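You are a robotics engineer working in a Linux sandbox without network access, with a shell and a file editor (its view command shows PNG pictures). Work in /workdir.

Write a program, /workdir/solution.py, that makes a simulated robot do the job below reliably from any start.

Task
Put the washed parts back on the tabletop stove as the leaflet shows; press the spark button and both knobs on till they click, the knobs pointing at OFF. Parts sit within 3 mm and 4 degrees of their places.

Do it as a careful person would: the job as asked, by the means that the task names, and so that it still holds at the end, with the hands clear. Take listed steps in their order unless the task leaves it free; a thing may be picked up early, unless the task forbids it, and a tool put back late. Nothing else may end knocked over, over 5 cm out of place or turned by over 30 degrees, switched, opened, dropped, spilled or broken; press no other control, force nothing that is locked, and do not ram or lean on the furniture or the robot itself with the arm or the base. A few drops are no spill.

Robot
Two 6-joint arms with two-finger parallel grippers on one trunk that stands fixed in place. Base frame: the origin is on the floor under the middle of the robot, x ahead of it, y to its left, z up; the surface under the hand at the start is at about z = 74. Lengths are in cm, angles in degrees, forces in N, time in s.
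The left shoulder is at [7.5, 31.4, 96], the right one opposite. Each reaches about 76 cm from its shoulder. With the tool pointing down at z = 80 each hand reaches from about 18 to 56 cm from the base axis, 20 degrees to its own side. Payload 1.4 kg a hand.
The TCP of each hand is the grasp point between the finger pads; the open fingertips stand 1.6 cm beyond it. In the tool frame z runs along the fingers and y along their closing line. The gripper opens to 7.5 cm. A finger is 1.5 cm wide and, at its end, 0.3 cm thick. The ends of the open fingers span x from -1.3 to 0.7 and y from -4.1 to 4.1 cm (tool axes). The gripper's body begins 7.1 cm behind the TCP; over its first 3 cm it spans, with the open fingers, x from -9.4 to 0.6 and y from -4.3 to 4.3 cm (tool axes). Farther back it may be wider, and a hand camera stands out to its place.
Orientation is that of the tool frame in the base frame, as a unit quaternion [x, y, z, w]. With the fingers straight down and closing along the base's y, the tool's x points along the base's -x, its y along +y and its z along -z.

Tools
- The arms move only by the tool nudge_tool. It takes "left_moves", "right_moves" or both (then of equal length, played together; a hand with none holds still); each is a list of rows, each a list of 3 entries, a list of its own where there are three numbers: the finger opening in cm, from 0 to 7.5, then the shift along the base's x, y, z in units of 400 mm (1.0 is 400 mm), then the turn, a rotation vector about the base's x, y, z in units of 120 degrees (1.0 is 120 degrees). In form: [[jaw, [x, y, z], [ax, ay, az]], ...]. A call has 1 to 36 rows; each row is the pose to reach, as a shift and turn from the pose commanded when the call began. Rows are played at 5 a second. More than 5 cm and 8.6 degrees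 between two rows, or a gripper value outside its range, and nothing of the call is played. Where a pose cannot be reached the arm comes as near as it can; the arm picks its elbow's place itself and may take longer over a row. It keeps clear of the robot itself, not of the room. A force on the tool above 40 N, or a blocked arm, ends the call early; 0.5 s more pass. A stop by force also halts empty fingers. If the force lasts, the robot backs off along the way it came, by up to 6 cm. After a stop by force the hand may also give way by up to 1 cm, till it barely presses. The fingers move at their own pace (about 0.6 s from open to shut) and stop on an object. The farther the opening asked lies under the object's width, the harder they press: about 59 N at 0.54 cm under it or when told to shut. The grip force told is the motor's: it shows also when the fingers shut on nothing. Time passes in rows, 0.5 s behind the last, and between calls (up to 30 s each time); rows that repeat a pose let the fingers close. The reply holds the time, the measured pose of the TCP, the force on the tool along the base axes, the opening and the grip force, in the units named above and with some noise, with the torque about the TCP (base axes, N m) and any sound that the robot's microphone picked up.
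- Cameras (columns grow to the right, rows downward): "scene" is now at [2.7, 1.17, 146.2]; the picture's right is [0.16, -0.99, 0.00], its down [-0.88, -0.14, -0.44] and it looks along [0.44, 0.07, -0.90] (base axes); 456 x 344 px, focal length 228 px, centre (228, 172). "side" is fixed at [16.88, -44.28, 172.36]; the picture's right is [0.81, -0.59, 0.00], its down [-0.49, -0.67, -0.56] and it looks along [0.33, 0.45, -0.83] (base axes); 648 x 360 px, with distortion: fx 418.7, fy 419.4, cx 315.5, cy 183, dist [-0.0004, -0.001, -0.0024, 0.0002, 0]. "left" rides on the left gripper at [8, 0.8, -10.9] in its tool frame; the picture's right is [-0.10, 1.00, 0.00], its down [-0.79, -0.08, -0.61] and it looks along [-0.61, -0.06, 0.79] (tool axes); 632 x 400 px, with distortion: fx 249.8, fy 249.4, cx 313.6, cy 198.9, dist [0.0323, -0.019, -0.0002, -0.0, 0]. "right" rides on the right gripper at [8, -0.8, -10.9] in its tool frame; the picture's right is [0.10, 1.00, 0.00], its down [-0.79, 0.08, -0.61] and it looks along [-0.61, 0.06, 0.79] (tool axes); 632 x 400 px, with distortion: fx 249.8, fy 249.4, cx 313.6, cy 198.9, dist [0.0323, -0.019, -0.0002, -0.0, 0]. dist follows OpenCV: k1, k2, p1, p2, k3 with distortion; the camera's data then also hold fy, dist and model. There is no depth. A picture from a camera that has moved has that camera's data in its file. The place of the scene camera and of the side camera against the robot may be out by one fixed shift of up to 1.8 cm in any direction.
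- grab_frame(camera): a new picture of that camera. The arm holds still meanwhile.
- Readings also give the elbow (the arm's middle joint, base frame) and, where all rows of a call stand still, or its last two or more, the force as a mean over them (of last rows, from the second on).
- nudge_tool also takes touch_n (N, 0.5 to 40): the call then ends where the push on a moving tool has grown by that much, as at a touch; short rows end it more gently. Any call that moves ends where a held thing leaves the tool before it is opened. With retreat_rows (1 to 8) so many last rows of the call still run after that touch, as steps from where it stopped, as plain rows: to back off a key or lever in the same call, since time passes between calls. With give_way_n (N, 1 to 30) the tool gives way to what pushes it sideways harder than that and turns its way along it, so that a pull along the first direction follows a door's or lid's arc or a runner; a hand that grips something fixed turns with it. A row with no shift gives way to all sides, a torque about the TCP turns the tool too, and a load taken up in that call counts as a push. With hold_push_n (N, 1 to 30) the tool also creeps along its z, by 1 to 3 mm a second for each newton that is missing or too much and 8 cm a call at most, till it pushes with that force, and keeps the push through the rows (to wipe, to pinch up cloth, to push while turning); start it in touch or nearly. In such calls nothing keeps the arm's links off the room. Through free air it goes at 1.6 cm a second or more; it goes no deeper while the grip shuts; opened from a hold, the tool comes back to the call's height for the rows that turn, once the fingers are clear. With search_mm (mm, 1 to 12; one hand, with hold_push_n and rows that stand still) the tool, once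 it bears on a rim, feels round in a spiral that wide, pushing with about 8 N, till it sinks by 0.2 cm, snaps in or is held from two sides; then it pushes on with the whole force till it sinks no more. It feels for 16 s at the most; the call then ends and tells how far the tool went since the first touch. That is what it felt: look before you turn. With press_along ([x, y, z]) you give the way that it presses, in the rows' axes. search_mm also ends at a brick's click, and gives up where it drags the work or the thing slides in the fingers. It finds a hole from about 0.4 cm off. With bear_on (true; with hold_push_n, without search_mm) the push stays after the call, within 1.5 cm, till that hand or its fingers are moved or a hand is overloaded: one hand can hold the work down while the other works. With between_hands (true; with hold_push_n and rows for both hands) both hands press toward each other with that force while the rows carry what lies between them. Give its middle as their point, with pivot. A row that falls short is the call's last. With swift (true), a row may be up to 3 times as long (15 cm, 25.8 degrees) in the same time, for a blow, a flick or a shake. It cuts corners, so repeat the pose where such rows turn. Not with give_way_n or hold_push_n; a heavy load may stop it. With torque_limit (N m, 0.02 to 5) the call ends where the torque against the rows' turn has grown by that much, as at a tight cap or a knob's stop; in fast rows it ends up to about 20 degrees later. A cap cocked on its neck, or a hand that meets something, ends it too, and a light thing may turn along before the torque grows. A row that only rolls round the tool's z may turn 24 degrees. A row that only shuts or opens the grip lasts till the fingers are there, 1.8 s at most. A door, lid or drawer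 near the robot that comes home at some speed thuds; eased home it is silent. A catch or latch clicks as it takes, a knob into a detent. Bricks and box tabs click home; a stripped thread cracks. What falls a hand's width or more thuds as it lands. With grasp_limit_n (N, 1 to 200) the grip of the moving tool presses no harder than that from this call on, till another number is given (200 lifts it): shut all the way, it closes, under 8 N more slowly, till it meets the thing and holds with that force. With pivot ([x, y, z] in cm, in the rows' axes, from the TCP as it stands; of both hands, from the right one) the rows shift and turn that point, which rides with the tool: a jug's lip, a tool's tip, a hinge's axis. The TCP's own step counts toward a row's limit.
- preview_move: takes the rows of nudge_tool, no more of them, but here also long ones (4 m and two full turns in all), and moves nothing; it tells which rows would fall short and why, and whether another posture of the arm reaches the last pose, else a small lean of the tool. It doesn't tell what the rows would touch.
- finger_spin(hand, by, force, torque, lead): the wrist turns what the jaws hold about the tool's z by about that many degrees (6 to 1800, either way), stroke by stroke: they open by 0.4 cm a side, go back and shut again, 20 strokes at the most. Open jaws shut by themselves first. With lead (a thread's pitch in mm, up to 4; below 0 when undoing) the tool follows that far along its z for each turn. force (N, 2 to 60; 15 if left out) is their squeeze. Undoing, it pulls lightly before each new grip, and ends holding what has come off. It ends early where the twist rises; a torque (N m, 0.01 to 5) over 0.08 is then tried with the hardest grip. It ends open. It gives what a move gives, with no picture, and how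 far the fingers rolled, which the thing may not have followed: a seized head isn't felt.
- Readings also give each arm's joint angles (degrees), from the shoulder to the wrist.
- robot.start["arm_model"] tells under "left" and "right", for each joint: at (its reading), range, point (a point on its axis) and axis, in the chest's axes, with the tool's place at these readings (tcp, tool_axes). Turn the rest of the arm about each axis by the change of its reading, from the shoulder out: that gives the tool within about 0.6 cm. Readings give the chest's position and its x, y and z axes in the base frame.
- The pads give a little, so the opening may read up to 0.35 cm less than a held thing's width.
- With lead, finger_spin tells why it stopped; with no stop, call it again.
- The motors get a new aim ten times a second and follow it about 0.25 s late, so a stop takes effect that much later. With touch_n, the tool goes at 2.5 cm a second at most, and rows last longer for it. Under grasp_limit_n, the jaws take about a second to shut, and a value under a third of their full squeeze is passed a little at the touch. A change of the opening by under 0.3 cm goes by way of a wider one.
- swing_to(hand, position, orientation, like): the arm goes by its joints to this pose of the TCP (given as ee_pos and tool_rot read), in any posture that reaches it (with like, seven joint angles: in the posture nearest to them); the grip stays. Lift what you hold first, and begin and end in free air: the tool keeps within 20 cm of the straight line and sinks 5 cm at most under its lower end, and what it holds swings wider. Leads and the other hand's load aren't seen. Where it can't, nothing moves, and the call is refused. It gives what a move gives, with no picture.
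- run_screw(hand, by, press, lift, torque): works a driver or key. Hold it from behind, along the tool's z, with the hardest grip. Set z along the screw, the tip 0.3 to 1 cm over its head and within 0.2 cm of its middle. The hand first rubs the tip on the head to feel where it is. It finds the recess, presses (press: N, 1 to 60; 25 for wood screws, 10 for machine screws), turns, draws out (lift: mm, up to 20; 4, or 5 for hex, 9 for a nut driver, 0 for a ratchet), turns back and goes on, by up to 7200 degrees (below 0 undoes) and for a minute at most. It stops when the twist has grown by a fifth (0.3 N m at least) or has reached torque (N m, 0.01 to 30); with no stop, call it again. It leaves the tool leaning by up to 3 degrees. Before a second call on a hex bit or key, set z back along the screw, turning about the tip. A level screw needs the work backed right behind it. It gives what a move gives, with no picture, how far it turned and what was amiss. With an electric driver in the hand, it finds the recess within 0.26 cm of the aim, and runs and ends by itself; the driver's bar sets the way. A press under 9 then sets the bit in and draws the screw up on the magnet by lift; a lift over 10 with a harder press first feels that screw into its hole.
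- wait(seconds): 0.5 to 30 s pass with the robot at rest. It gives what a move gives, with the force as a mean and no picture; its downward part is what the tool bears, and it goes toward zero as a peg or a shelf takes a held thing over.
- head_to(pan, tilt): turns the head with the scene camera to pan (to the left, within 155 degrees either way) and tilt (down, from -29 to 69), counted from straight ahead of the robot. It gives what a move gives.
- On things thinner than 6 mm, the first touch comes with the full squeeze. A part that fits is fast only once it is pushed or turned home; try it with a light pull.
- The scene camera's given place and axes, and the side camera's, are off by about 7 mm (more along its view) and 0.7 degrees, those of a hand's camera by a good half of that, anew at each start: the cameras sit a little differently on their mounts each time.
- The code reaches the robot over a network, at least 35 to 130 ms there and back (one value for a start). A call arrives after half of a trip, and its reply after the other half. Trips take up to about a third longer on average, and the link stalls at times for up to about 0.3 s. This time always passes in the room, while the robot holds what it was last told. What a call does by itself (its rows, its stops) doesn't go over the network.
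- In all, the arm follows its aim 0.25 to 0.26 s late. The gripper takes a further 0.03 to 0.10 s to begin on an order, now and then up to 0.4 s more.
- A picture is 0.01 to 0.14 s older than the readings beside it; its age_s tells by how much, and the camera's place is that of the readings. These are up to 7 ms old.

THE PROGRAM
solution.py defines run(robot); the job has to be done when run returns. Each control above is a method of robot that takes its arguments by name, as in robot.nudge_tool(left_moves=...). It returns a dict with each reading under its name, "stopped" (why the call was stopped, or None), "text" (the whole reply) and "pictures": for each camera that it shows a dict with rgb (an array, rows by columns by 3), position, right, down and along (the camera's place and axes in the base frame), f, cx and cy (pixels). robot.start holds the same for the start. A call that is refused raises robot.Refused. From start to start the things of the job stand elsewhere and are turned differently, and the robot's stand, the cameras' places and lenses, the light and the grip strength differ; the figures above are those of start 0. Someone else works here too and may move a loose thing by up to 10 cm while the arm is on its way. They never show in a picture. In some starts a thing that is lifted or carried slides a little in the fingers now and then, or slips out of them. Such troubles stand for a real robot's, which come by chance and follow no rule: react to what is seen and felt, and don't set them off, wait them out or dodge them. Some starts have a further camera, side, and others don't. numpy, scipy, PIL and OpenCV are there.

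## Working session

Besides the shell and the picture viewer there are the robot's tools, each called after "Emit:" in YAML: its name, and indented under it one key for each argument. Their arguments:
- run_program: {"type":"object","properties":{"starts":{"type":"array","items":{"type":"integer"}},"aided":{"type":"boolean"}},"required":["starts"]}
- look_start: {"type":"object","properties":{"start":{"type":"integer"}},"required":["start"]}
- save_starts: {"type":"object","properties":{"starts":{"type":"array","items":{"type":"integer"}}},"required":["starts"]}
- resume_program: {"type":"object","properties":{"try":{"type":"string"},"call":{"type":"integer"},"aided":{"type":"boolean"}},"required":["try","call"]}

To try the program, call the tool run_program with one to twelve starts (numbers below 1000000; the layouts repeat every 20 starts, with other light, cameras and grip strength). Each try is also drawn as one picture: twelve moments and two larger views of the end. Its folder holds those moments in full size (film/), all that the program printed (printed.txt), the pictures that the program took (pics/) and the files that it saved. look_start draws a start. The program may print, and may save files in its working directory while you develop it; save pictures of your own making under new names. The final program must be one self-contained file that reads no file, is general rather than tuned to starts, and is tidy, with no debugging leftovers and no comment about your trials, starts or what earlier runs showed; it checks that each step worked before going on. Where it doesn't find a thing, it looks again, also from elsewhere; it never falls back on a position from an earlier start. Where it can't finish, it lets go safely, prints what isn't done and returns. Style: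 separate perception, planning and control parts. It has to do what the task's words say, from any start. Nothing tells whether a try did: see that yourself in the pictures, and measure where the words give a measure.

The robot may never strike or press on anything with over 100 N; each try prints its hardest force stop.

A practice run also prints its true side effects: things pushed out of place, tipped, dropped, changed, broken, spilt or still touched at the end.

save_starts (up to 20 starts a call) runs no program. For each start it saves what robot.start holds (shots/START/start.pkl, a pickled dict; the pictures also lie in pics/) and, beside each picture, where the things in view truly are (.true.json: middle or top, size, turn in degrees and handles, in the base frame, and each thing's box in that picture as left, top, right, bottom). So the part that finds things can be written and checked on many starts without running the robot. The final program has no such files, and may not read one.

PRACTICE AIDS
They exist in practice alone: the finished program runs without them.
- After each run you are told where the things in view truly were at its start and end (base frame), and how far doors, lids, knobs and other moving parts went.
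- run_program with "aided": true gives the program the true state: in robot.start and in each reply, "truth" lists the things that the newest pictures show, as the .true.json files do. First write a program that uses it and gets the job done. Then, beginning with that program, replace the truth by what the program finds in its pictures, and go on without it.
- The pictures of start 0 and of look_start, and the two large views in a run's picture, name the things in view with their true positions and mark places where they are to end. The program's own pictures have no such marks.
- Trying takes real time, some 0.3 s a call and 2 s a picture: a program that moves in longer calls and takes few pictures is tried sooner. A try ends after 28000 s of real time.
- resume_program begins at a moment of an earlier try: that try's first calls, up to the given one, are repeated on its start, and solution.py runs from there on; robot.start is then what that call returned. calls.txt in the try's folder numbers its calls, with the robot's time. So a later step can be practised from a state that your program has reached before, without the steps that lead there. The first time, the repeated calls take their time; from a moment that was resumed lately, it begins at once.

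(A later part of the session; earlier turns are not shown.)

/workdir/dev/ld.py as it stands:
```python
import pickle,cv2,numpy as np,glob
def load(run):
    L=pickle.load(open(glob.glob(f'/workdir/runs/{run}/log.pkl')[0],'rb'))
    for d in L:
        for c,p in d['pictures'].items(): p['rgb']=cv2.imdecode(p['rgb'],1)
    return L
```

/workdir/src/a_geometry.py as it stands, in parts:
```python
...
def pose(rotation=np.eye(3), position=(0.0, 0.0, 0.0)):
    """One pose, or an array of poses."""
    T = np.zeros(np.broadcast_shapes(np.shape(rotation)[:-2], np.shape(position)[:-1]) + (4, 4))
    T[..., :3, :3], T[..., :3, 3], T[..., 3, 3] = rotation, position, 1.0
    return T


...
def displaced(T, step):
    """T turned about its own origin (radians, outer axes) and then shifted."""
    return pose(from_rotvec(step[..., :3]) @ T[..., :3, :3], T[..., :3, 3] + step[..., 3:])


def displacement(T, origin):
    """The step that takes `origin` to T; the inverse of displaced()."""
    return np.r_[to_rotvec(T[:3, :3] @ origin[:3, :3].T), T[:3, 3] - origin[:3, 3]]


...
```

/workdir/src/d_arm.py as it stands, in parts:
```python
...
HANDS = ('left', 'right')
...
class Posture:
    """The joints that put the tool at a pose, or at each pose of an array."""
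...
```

```bash
cd /workdir && cat > dev/c3.py <<'E'
exec(open('/workdir/dev/ba.py').read())
def reading(d,h): return pose(Rotation.from_quat(d[h+'_tool_rot']).as_matrix(),d[h+'_ee_pos'])
def fmt(d): return '[%5.2f %5.2f %5.2f | %5.2f %5.2f %5.2f]'%(*np.degrees(d[:3]),*d[3:])
L=load(sys.argv[1]); C={h:reading(L[0],h) for h in HANDS}; rows={h:[] for h in HANDS}
for k,d in enumerate(L):
    if d['tag']!='nudge_tool': continue
    h='left' if 'left_moves' in d['kw'] else 'right'; r=d['kw'][h+'_moves'][-1]; cmd=np.r_[np.radians(np.array(r[2])*120),np.array(r[1])*40]
    C[h]=displaced(C[h],cmd); lag=displacement(reading(d,h),C[h]); rows[h].append((k,len(d['kw'][h+'_moves']),lag,cmd,Posture(h,reading(d,h)).joints-Posture(h,C[h]).joints))
for h in HANDS:
    for k,n,lag,cmd,dq in rows[h]: print(h[0],k,n,fmt(lag),' cmd',np.round(cmd[3:],2),' dq',dq.round(2))
    X=np.array([r[2] for r in rows[h]]); X-=X.mean(0); print('sd',fmt(X.std(0)),'autocorr',((X[1:]*X[:-1]).mean(0)/X.var(0)).round(2))
E
python3 dev/c3.py 005_start14
```

```text
l 3 15 [ 0.24  0.07  0.11 |  0.00 -0.04  0.02]  cmd [-4.87 33.47  0.11]  dq [-0.18 -0.12  0.09 -0.06  0.23 -0.29]
l 4 16 [-0.10  0.12  0.04 |  0.00  0.01 -0.03]  cmd [ 14.35 -35.37  -1.23]  dq [ 0.08  0.05  0.    0.01 -0.15  0.01]
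l 6 7 [ 0.06 -0.31  0.02 | -0.06  0.02  0.11]  cmd [ 2.86 -3.27 -9.63]  dq [-0.06 -0.53  0.61 -0.35  0.16 -0.09]
l 8 15 [ 0.27  0.06  0.29 |  0.03 -0.03 -0.05]  cmd [-1.17  5.73  0.79]  dq [-0.09  0.3  -0.33  0.17  0.24 -0.37]
l 10 16 [-0.24 -0.40  0.05 |  0.02 -0.03  0.06]  cmd [-16.35  33.27  10.23]  dq [ 0.18 -0.15 -0.04  0.01 -0.43  0.13]
l 19 3 [-0.23 -0.05 -0.06 |  0.04 -0.01  0.05]  cmd [0. 0. 0.]  dq [ 0.05  0.15 -0.27  0.23 -0.22  0.11]
l 20 13 [ 0.18 -0.42 -0.06 |  0.05  0.10  0.09]  cmd [ 23.77   3.16 -17.15]  dq [ 0.08 -0.45  0.62 -0.63 -0.05  0.14]
l 22 4 [ 0.19  0.09 -0.21 |  0.02  0.01  0.06]  cmd [ 0.19 -0.25 -3.53]  dq [-0.08  0.05 -0.26  0.19  0.21  0.14]
l 24 1 [ 0.14  0.06 -0.13 |  0.05  0.04  0.04]  cmd [ 0.1   0.11 -0.63]  dq [-0.05  0.21 -0.53  0.3   0.15  0.08]
l 25 3 [ 0.17 -0.12  0.02 | -0.04  0.03  0.18]  cmd [-0.08 -0.03 -1.22]  dq [ 0.02 -0.52  0.59 -0.25  0.09 -0.  ]
l 27 1 [ 0.27 -0.02  0.07 | -0.00 -0.02  0.07]  cmd [ 0.04  0.11 -0.13]  dq [-0.09 -0.37  0.53 -0.3   0.23 -0.15]
l 28 1 [ 0.49 -0.31  0.21 |  0.04  0.02  0.05]  cmd [-0.07  0.03  0.08]  dq [-0.08 -0.72  1.22 -1.02  0.28 -0.29]
l 29 1 [ 0.34 -0.05  0.42 |  0.03  0.05  0.00]  cmd [-0.03  0.    0.08]  dq [-0.03 -0.25  0.43 -0.39  0.27 -0.44]
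l 30 3 [ 0.34 -0.05  0.00 |  0.06  0.03  0.02]  cmd [0. 0. 0.]  dq [-0.09 -0.13  0.15 -0.23  0.27 -0.09]
l 31 3 [ 0.14  0.23  0.00 | -0.20 -0.09 -0.31]  cmd [0.03 0.   2.5 ]  dq [-0.05 -0.49  1.65 -1.04  0.24 -0.06]
l 33 13 [ 0.36 -0.24  0.29 |  0.03  0.07 -0.01]  cmd [  0.41 -26.74   9.16]  dq [-0.02 -0.21  0.38 -0.36  0.39 -0.31]
l 35 3 [ 0.38 -0.24 -0.13 |  0.07  0.15 -0.10]  cmd [-0.47 -0.29 -4.34]  dq [ 0.03 -0.04  0.26 -0.41  0.41  0.16]
l 36 1 [ 0.37 -0.20 -0.29 |  0.13  0.19 -0.04]  cmd [-0.01 -0.08  0.04]  dq [ 0.08  0.12 -0.17 -0.1   0.4   0.37]
l 37 1 [ 0.48 -0.07  0.01 |  0.02  0.21 -0.15]  cmd [-0.07 -0.04 -0.06]  dq [ 0.09  0.05  0.26 -0.32  0.49  0.08]
l 38 1 [ 0.56 -0.21  0.20 |  0.02  0.19 -0.15]  cmd [ 0.13 -0.01  0.16]  dq [ 0.04 -0.1   0.5  -0.53  0.58 -0.15]
l 40 1 [ 0.74 -0.25  0.22 |  0.05  0.19 -0.18]  cmd [-0.08 -0.09  0.08]  dq [-0.01 -0.05  0.46 -0.57  0.77 -0.23]
l 41 1 [ 0.55 -0.42  0.16 |  0.03  0.12 -0.15]  cmd [ 0.03 -0.01  0.06]  dq [-0.05 -0.34  0.89 -0.9   0.6  -0.2 ]
l 42 1 [ 0.31 -0.25  0.20 |  0.07  0.18 -0.09]  cmd [ 0.02  0.07 -0.03]  dq [ 0.12 -0.08  0.3  -0.44  0.34 -0.08]
l 43 1 [ 0.51 -0.08  0.03 | -0.02  0.16 -0.12]  cmd [-0.07  0.03 -0.12]  dq [ 0.01 -0.08  0.41 -0.36  0.51 -0.02]
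l 45 1 [ 0.45 -0.22  0.02 |  0.06  0.18 -0.08]  cmd [0.08 0.01 0.08]  dq [ 0.06 -0.06  0.26 -0.37  0.48  0.04]
l 47 5 [ 0.45 -0.37 -0.13 |  0.06  0.17 -0.05]  cmd [-0.11  0.02 -1.34]  dq [ 0.03 -0.24  0.5  -0.57  0.5   0.17]
l 49 3 [ 0.34 -0.14 -0.02 | -0.12  0.18 -0.16]  cmd [0. 0. 0.]  dq [ 0.08 -0.4   1.1  -0.79  0.36  0.1 ]
l 50 4 [ 0.34 -0.14 -0.14 | -0.01  0.14 -0.17]  cmd [0.06 0.02 5.49]  dq [ 0.03 -0.2   0.74 -0.64  0.36  0.16]
l 52 15 [ 0.13 -0.14  0.23 | -0.10 -0.01 -0.05]  cmd [-23.77  23.65  10.88]  dq [ 0.12 -0.34  0.45 -0.3   0.02 -0.11]
l 92 3 [ 0.25 -0.25  0.11 | -0.14 -0.02 -0.01]  cmd [0. 0. 0.]  dq [ 0.12 -0.58  0.6  -0.37  0.04  0.01]
l 93 17 [-0.01 -0.37 -0.08 |  0.08  0.04  0.04]  cmd [ 34.7  -13.74 -17.12]  dq [ 0.05 -0.43  0.8  -0.74 -0.07  0.11]
l 95 2 [-0.07  0.05  0.02 | -0.01 -0.00 -0.08]  cmd [-0.24 -0.08 -2.72]  dq [ 0.02  0.11 -0.04 -0.01 -0.06 -0.02]
l 97 1 [-0.03  0.11 -0.00 |  0.03  0.03  0.10]  cmd [ 0.17 -0.03 -0.39]  dq [ 0.04  0.32 -0.86  0.66 -0.03  0.03]
l 98 1 [-0.05  0.24 -0.09 |  0.02  0.01  0.09]  cmd [ 0.02 -0.05 -0.18]  dq [ 0.02  0.47 -1.17  0.93 -0.06  0.1 ]
l 99 5 [-0.06 -0.13 -0.17 |  0.00  0.03  0.10]  cmd [-0.02  0.   -2.16]  dq [ 0.06 -0.26  0.3  -0.17 -0.14  0.2 ]
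l 101 1 [-0.13 -0.32  0.21 |  0.04  0.06  0.10]  cmd [-0.11 -0.03 -0.1 ]  dq [ 0.11 -0.4   0.6  -0.52 -0.12 -0.14]
l 102 1 [-0.20  0.08  0.32 | -0.05  0.08 -0.06]  cmd [ 0.04 -0.02  0.04]  dq [ 0.16  0.04  0.05  0.01 -0.14 -0.21]
l 103 1 [ 0.11  0.12  0.16 | -0.05  0.02 -0.08]  cmd [ 0.09 -0.03  0.15]  dq [-0.02  0.03  0.11 -0.04  0.16 -0.14]
l 104 1 [-0.01 -0.25  0.18 |  0.05 -0.01  0.07]  cmd [0.07 0.07 0.13]  dq [-0.   -0.29  0.44 -0.41  0.02 -0.18]
l 105 3 [ 0.01  0.20  0.07 | -0.06 -0.01 -0.05]  cmd [0. 0. 0.]  dq [-0.01  0.12 -0.13  0.21  0.05 -0.07]
l 106 3 [ 0.01  0.31  0.07 | -0.12  0.02 -0.23]  cmd [0.03 0.01 2.5 ]  dq [ 0.02  0.19  0.13 -0.    0.05 -0.04]
l 108 10 [ 0.04  0.27  0.07 | -0.11  0.08 -0.08]  cmd [-10.6  -16.74   9.81]  dq [ 0.07 -0.    0.17  0.1  -0.03 -0.01]
l 110 2 [-0.26 -0.03  0.16 | -0.18 -0.04  0.09]  cmd [-0.02  0.07 -3.75]  dq [-0.02 -0.51  0.65 -0.25 -0.18 -0.25]
l 111 1 [-0.21 -0.10  0.29 | -0.12 -0.05  0.02]  cmd [ 0.17  0.05 -0.19]  dq [-0.04 -0.38  0.6  -0.39 -0.08 -0.37]
l 112 1 [-0.29 -0.10  0.40 | -0.09 -0.05 -0.06]  cmd [-0.09  0.03  0.05]  dq [-0.01 -0.28  0.63 -0.53 -0.13 -0.45]
l 113 1 [-0.27  0.02  0.14 | -0.08  0.05  0.02]  cmd [-0.01  0.02  0.09]  dq [ 0.13 -0.26  0.38 -0.18 -0.25 -0.07]
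l 115 1 [-0.05  0.24  0.17 | -0.10  0.06  0.04]  cmd [-0.1  -0.11 -0.07]  dq [ 0.08 -0.07  0.01  0.28 -0.09 -0.12]
l 116 1 [ 0.11  0.25  0.08 | -0.04  0.06  0.01]  cmd [ 0.12 -0.1   0.05]  dq [ 0.05  0.11 -0.23  0.4   0.04 -0.02]
l 117 1 [ 0.24  0.22  0.02 | -0.08  0.01  0.00]  cmd [-0.07 -0.01 -0.01]  dq [-0.08  0.07 -0.15  0.36  0.19 -0.06]
l 118 1 [ 0.12  0.20  0.14 | -0.16  0.07 -0.21]  cmd [0.06 0.05 0.06]  dq [ 0.01 -0.04  0.54 -0.28  0.1  -0.11]
l 120 6 [ 0.02  0.06  0.16 | -0.13  0.04  0.06]  cmd [-0.05  0.01 -1.6 ]  dq [ 0.   -0.28  0.32  0.02  0.05 -0.15]
l 122 3 [ 0.04  0.05  0.05 |  0.00 -0.01  0.01]  cmd [0. 0. 0.]  dq [-0.02  0.06 -0.14  0.14  0.04 -0.06]
l 123 4 [ 0.04  0.17  0.16 | -0.03 -0.00 -0.12]  cmd [0.08 0.03 5.48]  dq [-0.02  0.15  0.01  0.01  0.04 -0.17]
l 125 17 [-0.25 -0.26  0.14 |  0.06 -0.06  0.05]  cmd [-24.27  30.67   9.76]  dq [ 0.06 -0.01 -0.15  0.11 -0.36 -0.08]
sd [ 0.25  0.20  0.15 |  0.07  0.08  0.10] autocorr [0.76 0.31 0.38 0.36 0.72 0.32]
r 11 20 [ 0.07  0.06  0.35 |  0.04  0.12  0.00]  cmd [10.35 46.06 -1.37]  dq [ 0.04  0.4  -0.68  0.25  0.17 -0.28]
r 13 18 [ 0.12  0.21  0.01 | -0.07 -0.03 -0.09]  cmd [-3.41  7.09 -9.24]  dq [-0.02 -0.21  0.5  -0.32  0.24 -0.03]
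r 15 5 [-0.30 -0.02  0.33 | -0.07 -0.02  0.00]  cmd [ 4.67 -9.24  1.06]  dq [ 0.14  0.02 -0.01  0.2  -0.22 -0.2 ]
r 17 20 [ 0.25  0.03  0.16 | -0.00 -0.02 -0.12]  cmd [-13.07 -43.61   8.64]  dq [-0.15  0.14  0.14 -0.13  0.21 -0.3 ]
r 18 2 [ 0.20 -0.06  0.19 |  0.06 -0.01 -0.08]  cmd [-1.32 -4.53  1.01]  dq [-0.03  0.16 -0.02 -0.08  0.2  -0.22]
r 53 3 [ 0.20 -0.06  0.19 | -0.04 -0.04 -0.08]  cmd [0. 0. 0.]  dq [-0.2   0.03  0.13 -0.09  0.2  -0.38]
r 54 17 [-0.14 -0.46 -0.03 |  0.10  0.12  0.12]  cmd [ 30.33  20.11 -16.84]  dq [ 0.18 -0.43  0.53 -0.56 -0.19  0.19]
r 56 4 [-0.27 -0.13 -0.05 |  0.01  0.02  0.19]  cmd [-0.11 -0.24 -3.63]  dq [ 0.1  -0.27  0.11  0.05 -0.29  0.13]
r 58 1 [-0.03  0.34 -0.09 | -0.07  0.01  0.05]  cmd [ 0.14 -0.05 -0.76]  dq [ 0.02  0.31 -0.69  0.73 -0.02  0.11]
r 59 1 [ 0.15  0.37 -0.20 | -0.13 -0.02 -0.13]  cmd [-0.01 -0.05  0.12]  dq [-0.08  0.2  -0.08  0.23  0.16  0.14]
r 60 1 [-0.06  0.10  0.03 | -0.06  0.04 -0.11]  cmd [0.08 0.03 0.2 ]  dq [ 0.06  0.03  0.21 -0.14 -0.05  0.03]
r 61 1 [-0.07 -0.17  0.16 |  0.01  0.02 -0.07]  cmd [-0.09  0.02 -0.02]  dq [ 0.05 -0.2   0.54 -0.5  -0.07 -0.11]
r 62 3 [-0.15  0.15  0.42 |  0.07  0.07  0.07]  cmd [-0.06  0.02 -1.25]  dq [ 0.13  0.48 -1.11  0.8  -0.11 -0.3 ]
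r 64 1 [-0.11 -0.00  0.53 |  0.00 -0.03  0.03]  cmd [ 0.05  0.17 -0.13]  dq [ 0.03 -0.05  0.03  0.03 -0.07 -0.51]
r 65 3 [-0.13  0.12  0.28 |  0.08 -0.02  0.06]  cmd [0. 0. 0.]  dq [ 0.03  0.45 -1.01  0.69 -0.1  -0.26]
r 66 3 [-0.06  0.37  0.18 | -0.11  0.07 -0.31]  cmd [ 0.  -0.   2.5]  dq [ 0.1   0.37  0.   -0.01 -0.03 -0.08]
r 68 14 [ 0.15  0.51 -0.21 | -0.16 -0.02 -0.06]  cmd [-12.74  28.73   9.56]  dq [-0.06 -0.05  0.23  0.1   0.44  0.19]
r 70 3 [ 0.08  0.72 -0.00 | -0.24 -0.02 -0.12]  cmd [-0.21 -0.55 -4.68]  dq [-0.02  0.07  0.13  0.29  0.55  0.04]
r 71 1 [ 0.13  0.64  0.23 | -0.26 -0.01 -0.21]  cmd [ 0.05 -0.07  0.05]  dq [ 0.03 -0.06  0.57 -0.12  0.54 -0.15]
r 72 1 [ 0.20  0.57  0.06 | -0.17  0.08 -0.10]  cmd [ 0.03 -0.02  0.09]  dq [ 0.03  0.19 -0.16  0.25  0.53  0.02]
r 73 1 [ 0.12  0.49  0.01 | -0.23  0.10 -0.20]  cmd [-0.09 -0.12 -0.14]  dq [ 0.12  0.13  0.21 -0.06  0.41  0.15]
r 75 1 [ 0.31  0.33  0.46 | -0.22  0.10 -0.10]  cmd [0.11 0.57 0.4 ]  dq [ 0.12 -0.26  0.7  -0.39  0.48 -0.29]
r 76 1 [ 0.21  0.50  0.48 | -0.07  0.09 -0.03]  cmd [-0.1  -0.15 -0.2 ]  dq [-0.01  0.31 -0.53  0.46  0.53 -0.44]
r 77 1 [ 0.05  0.75  0.20 | -0.17  0.01 -0.29]  cmd [-0.09 -0.05 -0.08]  dq [-0.04  0.45 -0.17  0.26  0.56 -0.18]
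r 78 1 [ 0.10  0.66  0.07 | -0.19  0.06 -0.30]  cmd [0.11 0.09 0.29]  dq [0.02 0.34 0.03 0.05 0.52 0.  ]
r 80 1 [ 0.12  0.62 -0.18 | -0.18  0.12 -0.09]  cmd [0.02 0.18 0.04]  dq [ 0.06  0.41 -0.56  0.53  0.48  0.29]
r 81 1 [-0.03  0.60 -0.06 | -0.24  0.05 -0.23]  cmd [-0.11 -0.2  -0.25]  dq [0.09 0.26 0.04 0.16 0.37 0.19]
r 82 1 [ 0.02  0.50 -0.03 | -0.11  0.02 -0.11]  cmd [0.08 0.08 0.17]  dq [-0.01  0.32 -0.36  0.4   0.35  0.05]
r 83 1 [-0.08  0.38  0.13 | -0.12  0.03 -0.12]  cmd [-0.12 -0.01 -0.15]  dq [ 0.05  0.28 -0.23  0.29  0.2  -0.06]
r 85 5 [-0.05  0.36  0.39 | -0.10  0.05  0.06]  cmd [ 0.03  0.21 -1.22]  dq [ 0.07  0.22 -0.55  0.64  0.24 -0.3 ]
r 87 3 [-0.03  0.38 -0.02 | -0.13  0.05 -0.14]  cmd [0. 0. 0.]  dq [ 0.07  0.27 -0.2   0.23  0.22  0.11]
r 88 4 [ 0.32  0.06 -0.02 | -0.01  0.15 -0.04]  cmd [ 0.03 -0.03  5.5 ]  dq [ 0.04  0.07 -0.06 -0.18  0.27  0.09]
r 90 20 [ 0.17 -0.13  0.16 | -0.01  0.04  0.00]  cmd [-15.78 -44.36   9.52]  dq [-0.04 -0.11  0.07 -0.01  0.21 -0.2 ]
r 91 2 [ 0.06 -0.07 -0.11 | -0.01  0.05  0.02]  cmd [-1.65 -4.44  0.95]  dq [-0.   -0.09  0.03  0.04  0.09  0.11]
r 126 3 [-0.06  0.05 -0.11 | -0.01  0.02  0.02]  cmd [0. 0. 0.]  dq [ 0.04 -0.03 -0.01  0.04 -0.07  0.15]
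r 127 20 [ 0.03  0.12  0.34 | -0.05  0.02  0.03]  cmd [ 36.08  27.13 -15.44]  dq [-0.   -0.02 -0.07  0.19  0.2  -0.28]
r 128 2 [ 0.10 -0.18  0.16 |  0.00  0.04  0.05]  cmd [ 3.63  2.72 -1.52]  dq [ 0.01 -0.36  0.65 -0.5   0.13 -0.1 ]
r 130 2 [-0.12 -0.03  0.13 | -0.09  0.04  0.01]  cmd [ 0.19  0.09 -2.77]  dq [ 0.09 -0.33  0.64 -0.31 -0.09 -0.1 ]
r 132 1 [-0.25 -0.30  0.07 | -0.09  0.08  0.02]  cmd [ 0.2  -0.14 -0.63]  dq [ 0.18 -0.71  1.45 -0.99 -0.31 -0.06]
r 133 1 [-0.12 -0.08 -0.08 |  0.03  0.13  0.04]  cmd [-0.08 -0.08 -0.12]  dq [ 0.17  0.12 -0.3   0.14 -0.24  0.15]
r 134 1 [-0.10  0.36 -0.25 | -0.12  0.06 -0.20]  cmd [-0.12 -0.05 -0.02]  dq [ 0.12  0.28 -0.23  0.32 -0.21  0.3 ]
r 135 1 [-0.04  0.26 -0.07 |  0.00  0.08 -0.06]  cmd [0.17 0.07 0.28]  dq [ 0.08  0.52 -0.99  0.73 -0.08  0.14]
r 136 5 [ 0.02  0.02  0.07 |  0.03  0.07  0.17]  cmd [-0.14  0.   -2.34]  dq [ 0.06  0.04 -0.49  0.47  0.02  0.  ]
r 138 1 [ 0.26 -0.06  0.24 | -0.02  0.02  0.03]  cmd [ 0.06  0.05 -0.08]  dq [-0.07 -0.24  0.46 -0.32  0.37 -0.14]
r 139 1 [ 0.14 -0.23  0.08 |  0.04  0.07  0.08]  cmd [-0.07  0.02  0.05]  dq [ 0.03 -0.21  0.34 -0.37  0.1   0.  ]
r 140 1 [ 0.01 -0.16 -0.05 |  0.02 -0.01 -0.05]  cmd [-0.08  0.05 -0.03]  dq [ 0.   -0.12  0.4  -0.45 -0.05  0.03]
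r 141 1 [-0.14 -0.10 -0.20 |  0.02 -0.02 -0.10]  cmd [0.02 0.07 0.13]  dq [ 0.04  0.03  0.19 -0.29 -0.26  0.12]
r 142 3 [-0.03  0.01 -0.16 | -0.02 -0.04 -0.14]  cmd [0. 0. 0.]  dq [-0.01  0.03  0.27 -0.27 -0.1   0.11]
r 143 3 [-0.18  0.26 -0.08 | -0.19 -0.01 -0.25]  cmd [ 0.   -0.01  2.5 ]  dq [ 0.07 -0.16  0.81 -0.36 -0.18  0.06]
sd [ 0.15  0.30  0.19 |  0.09  0.05  0.12] autocorr [0.36 0.79 0.44 0.62 0.29 0.35]
```

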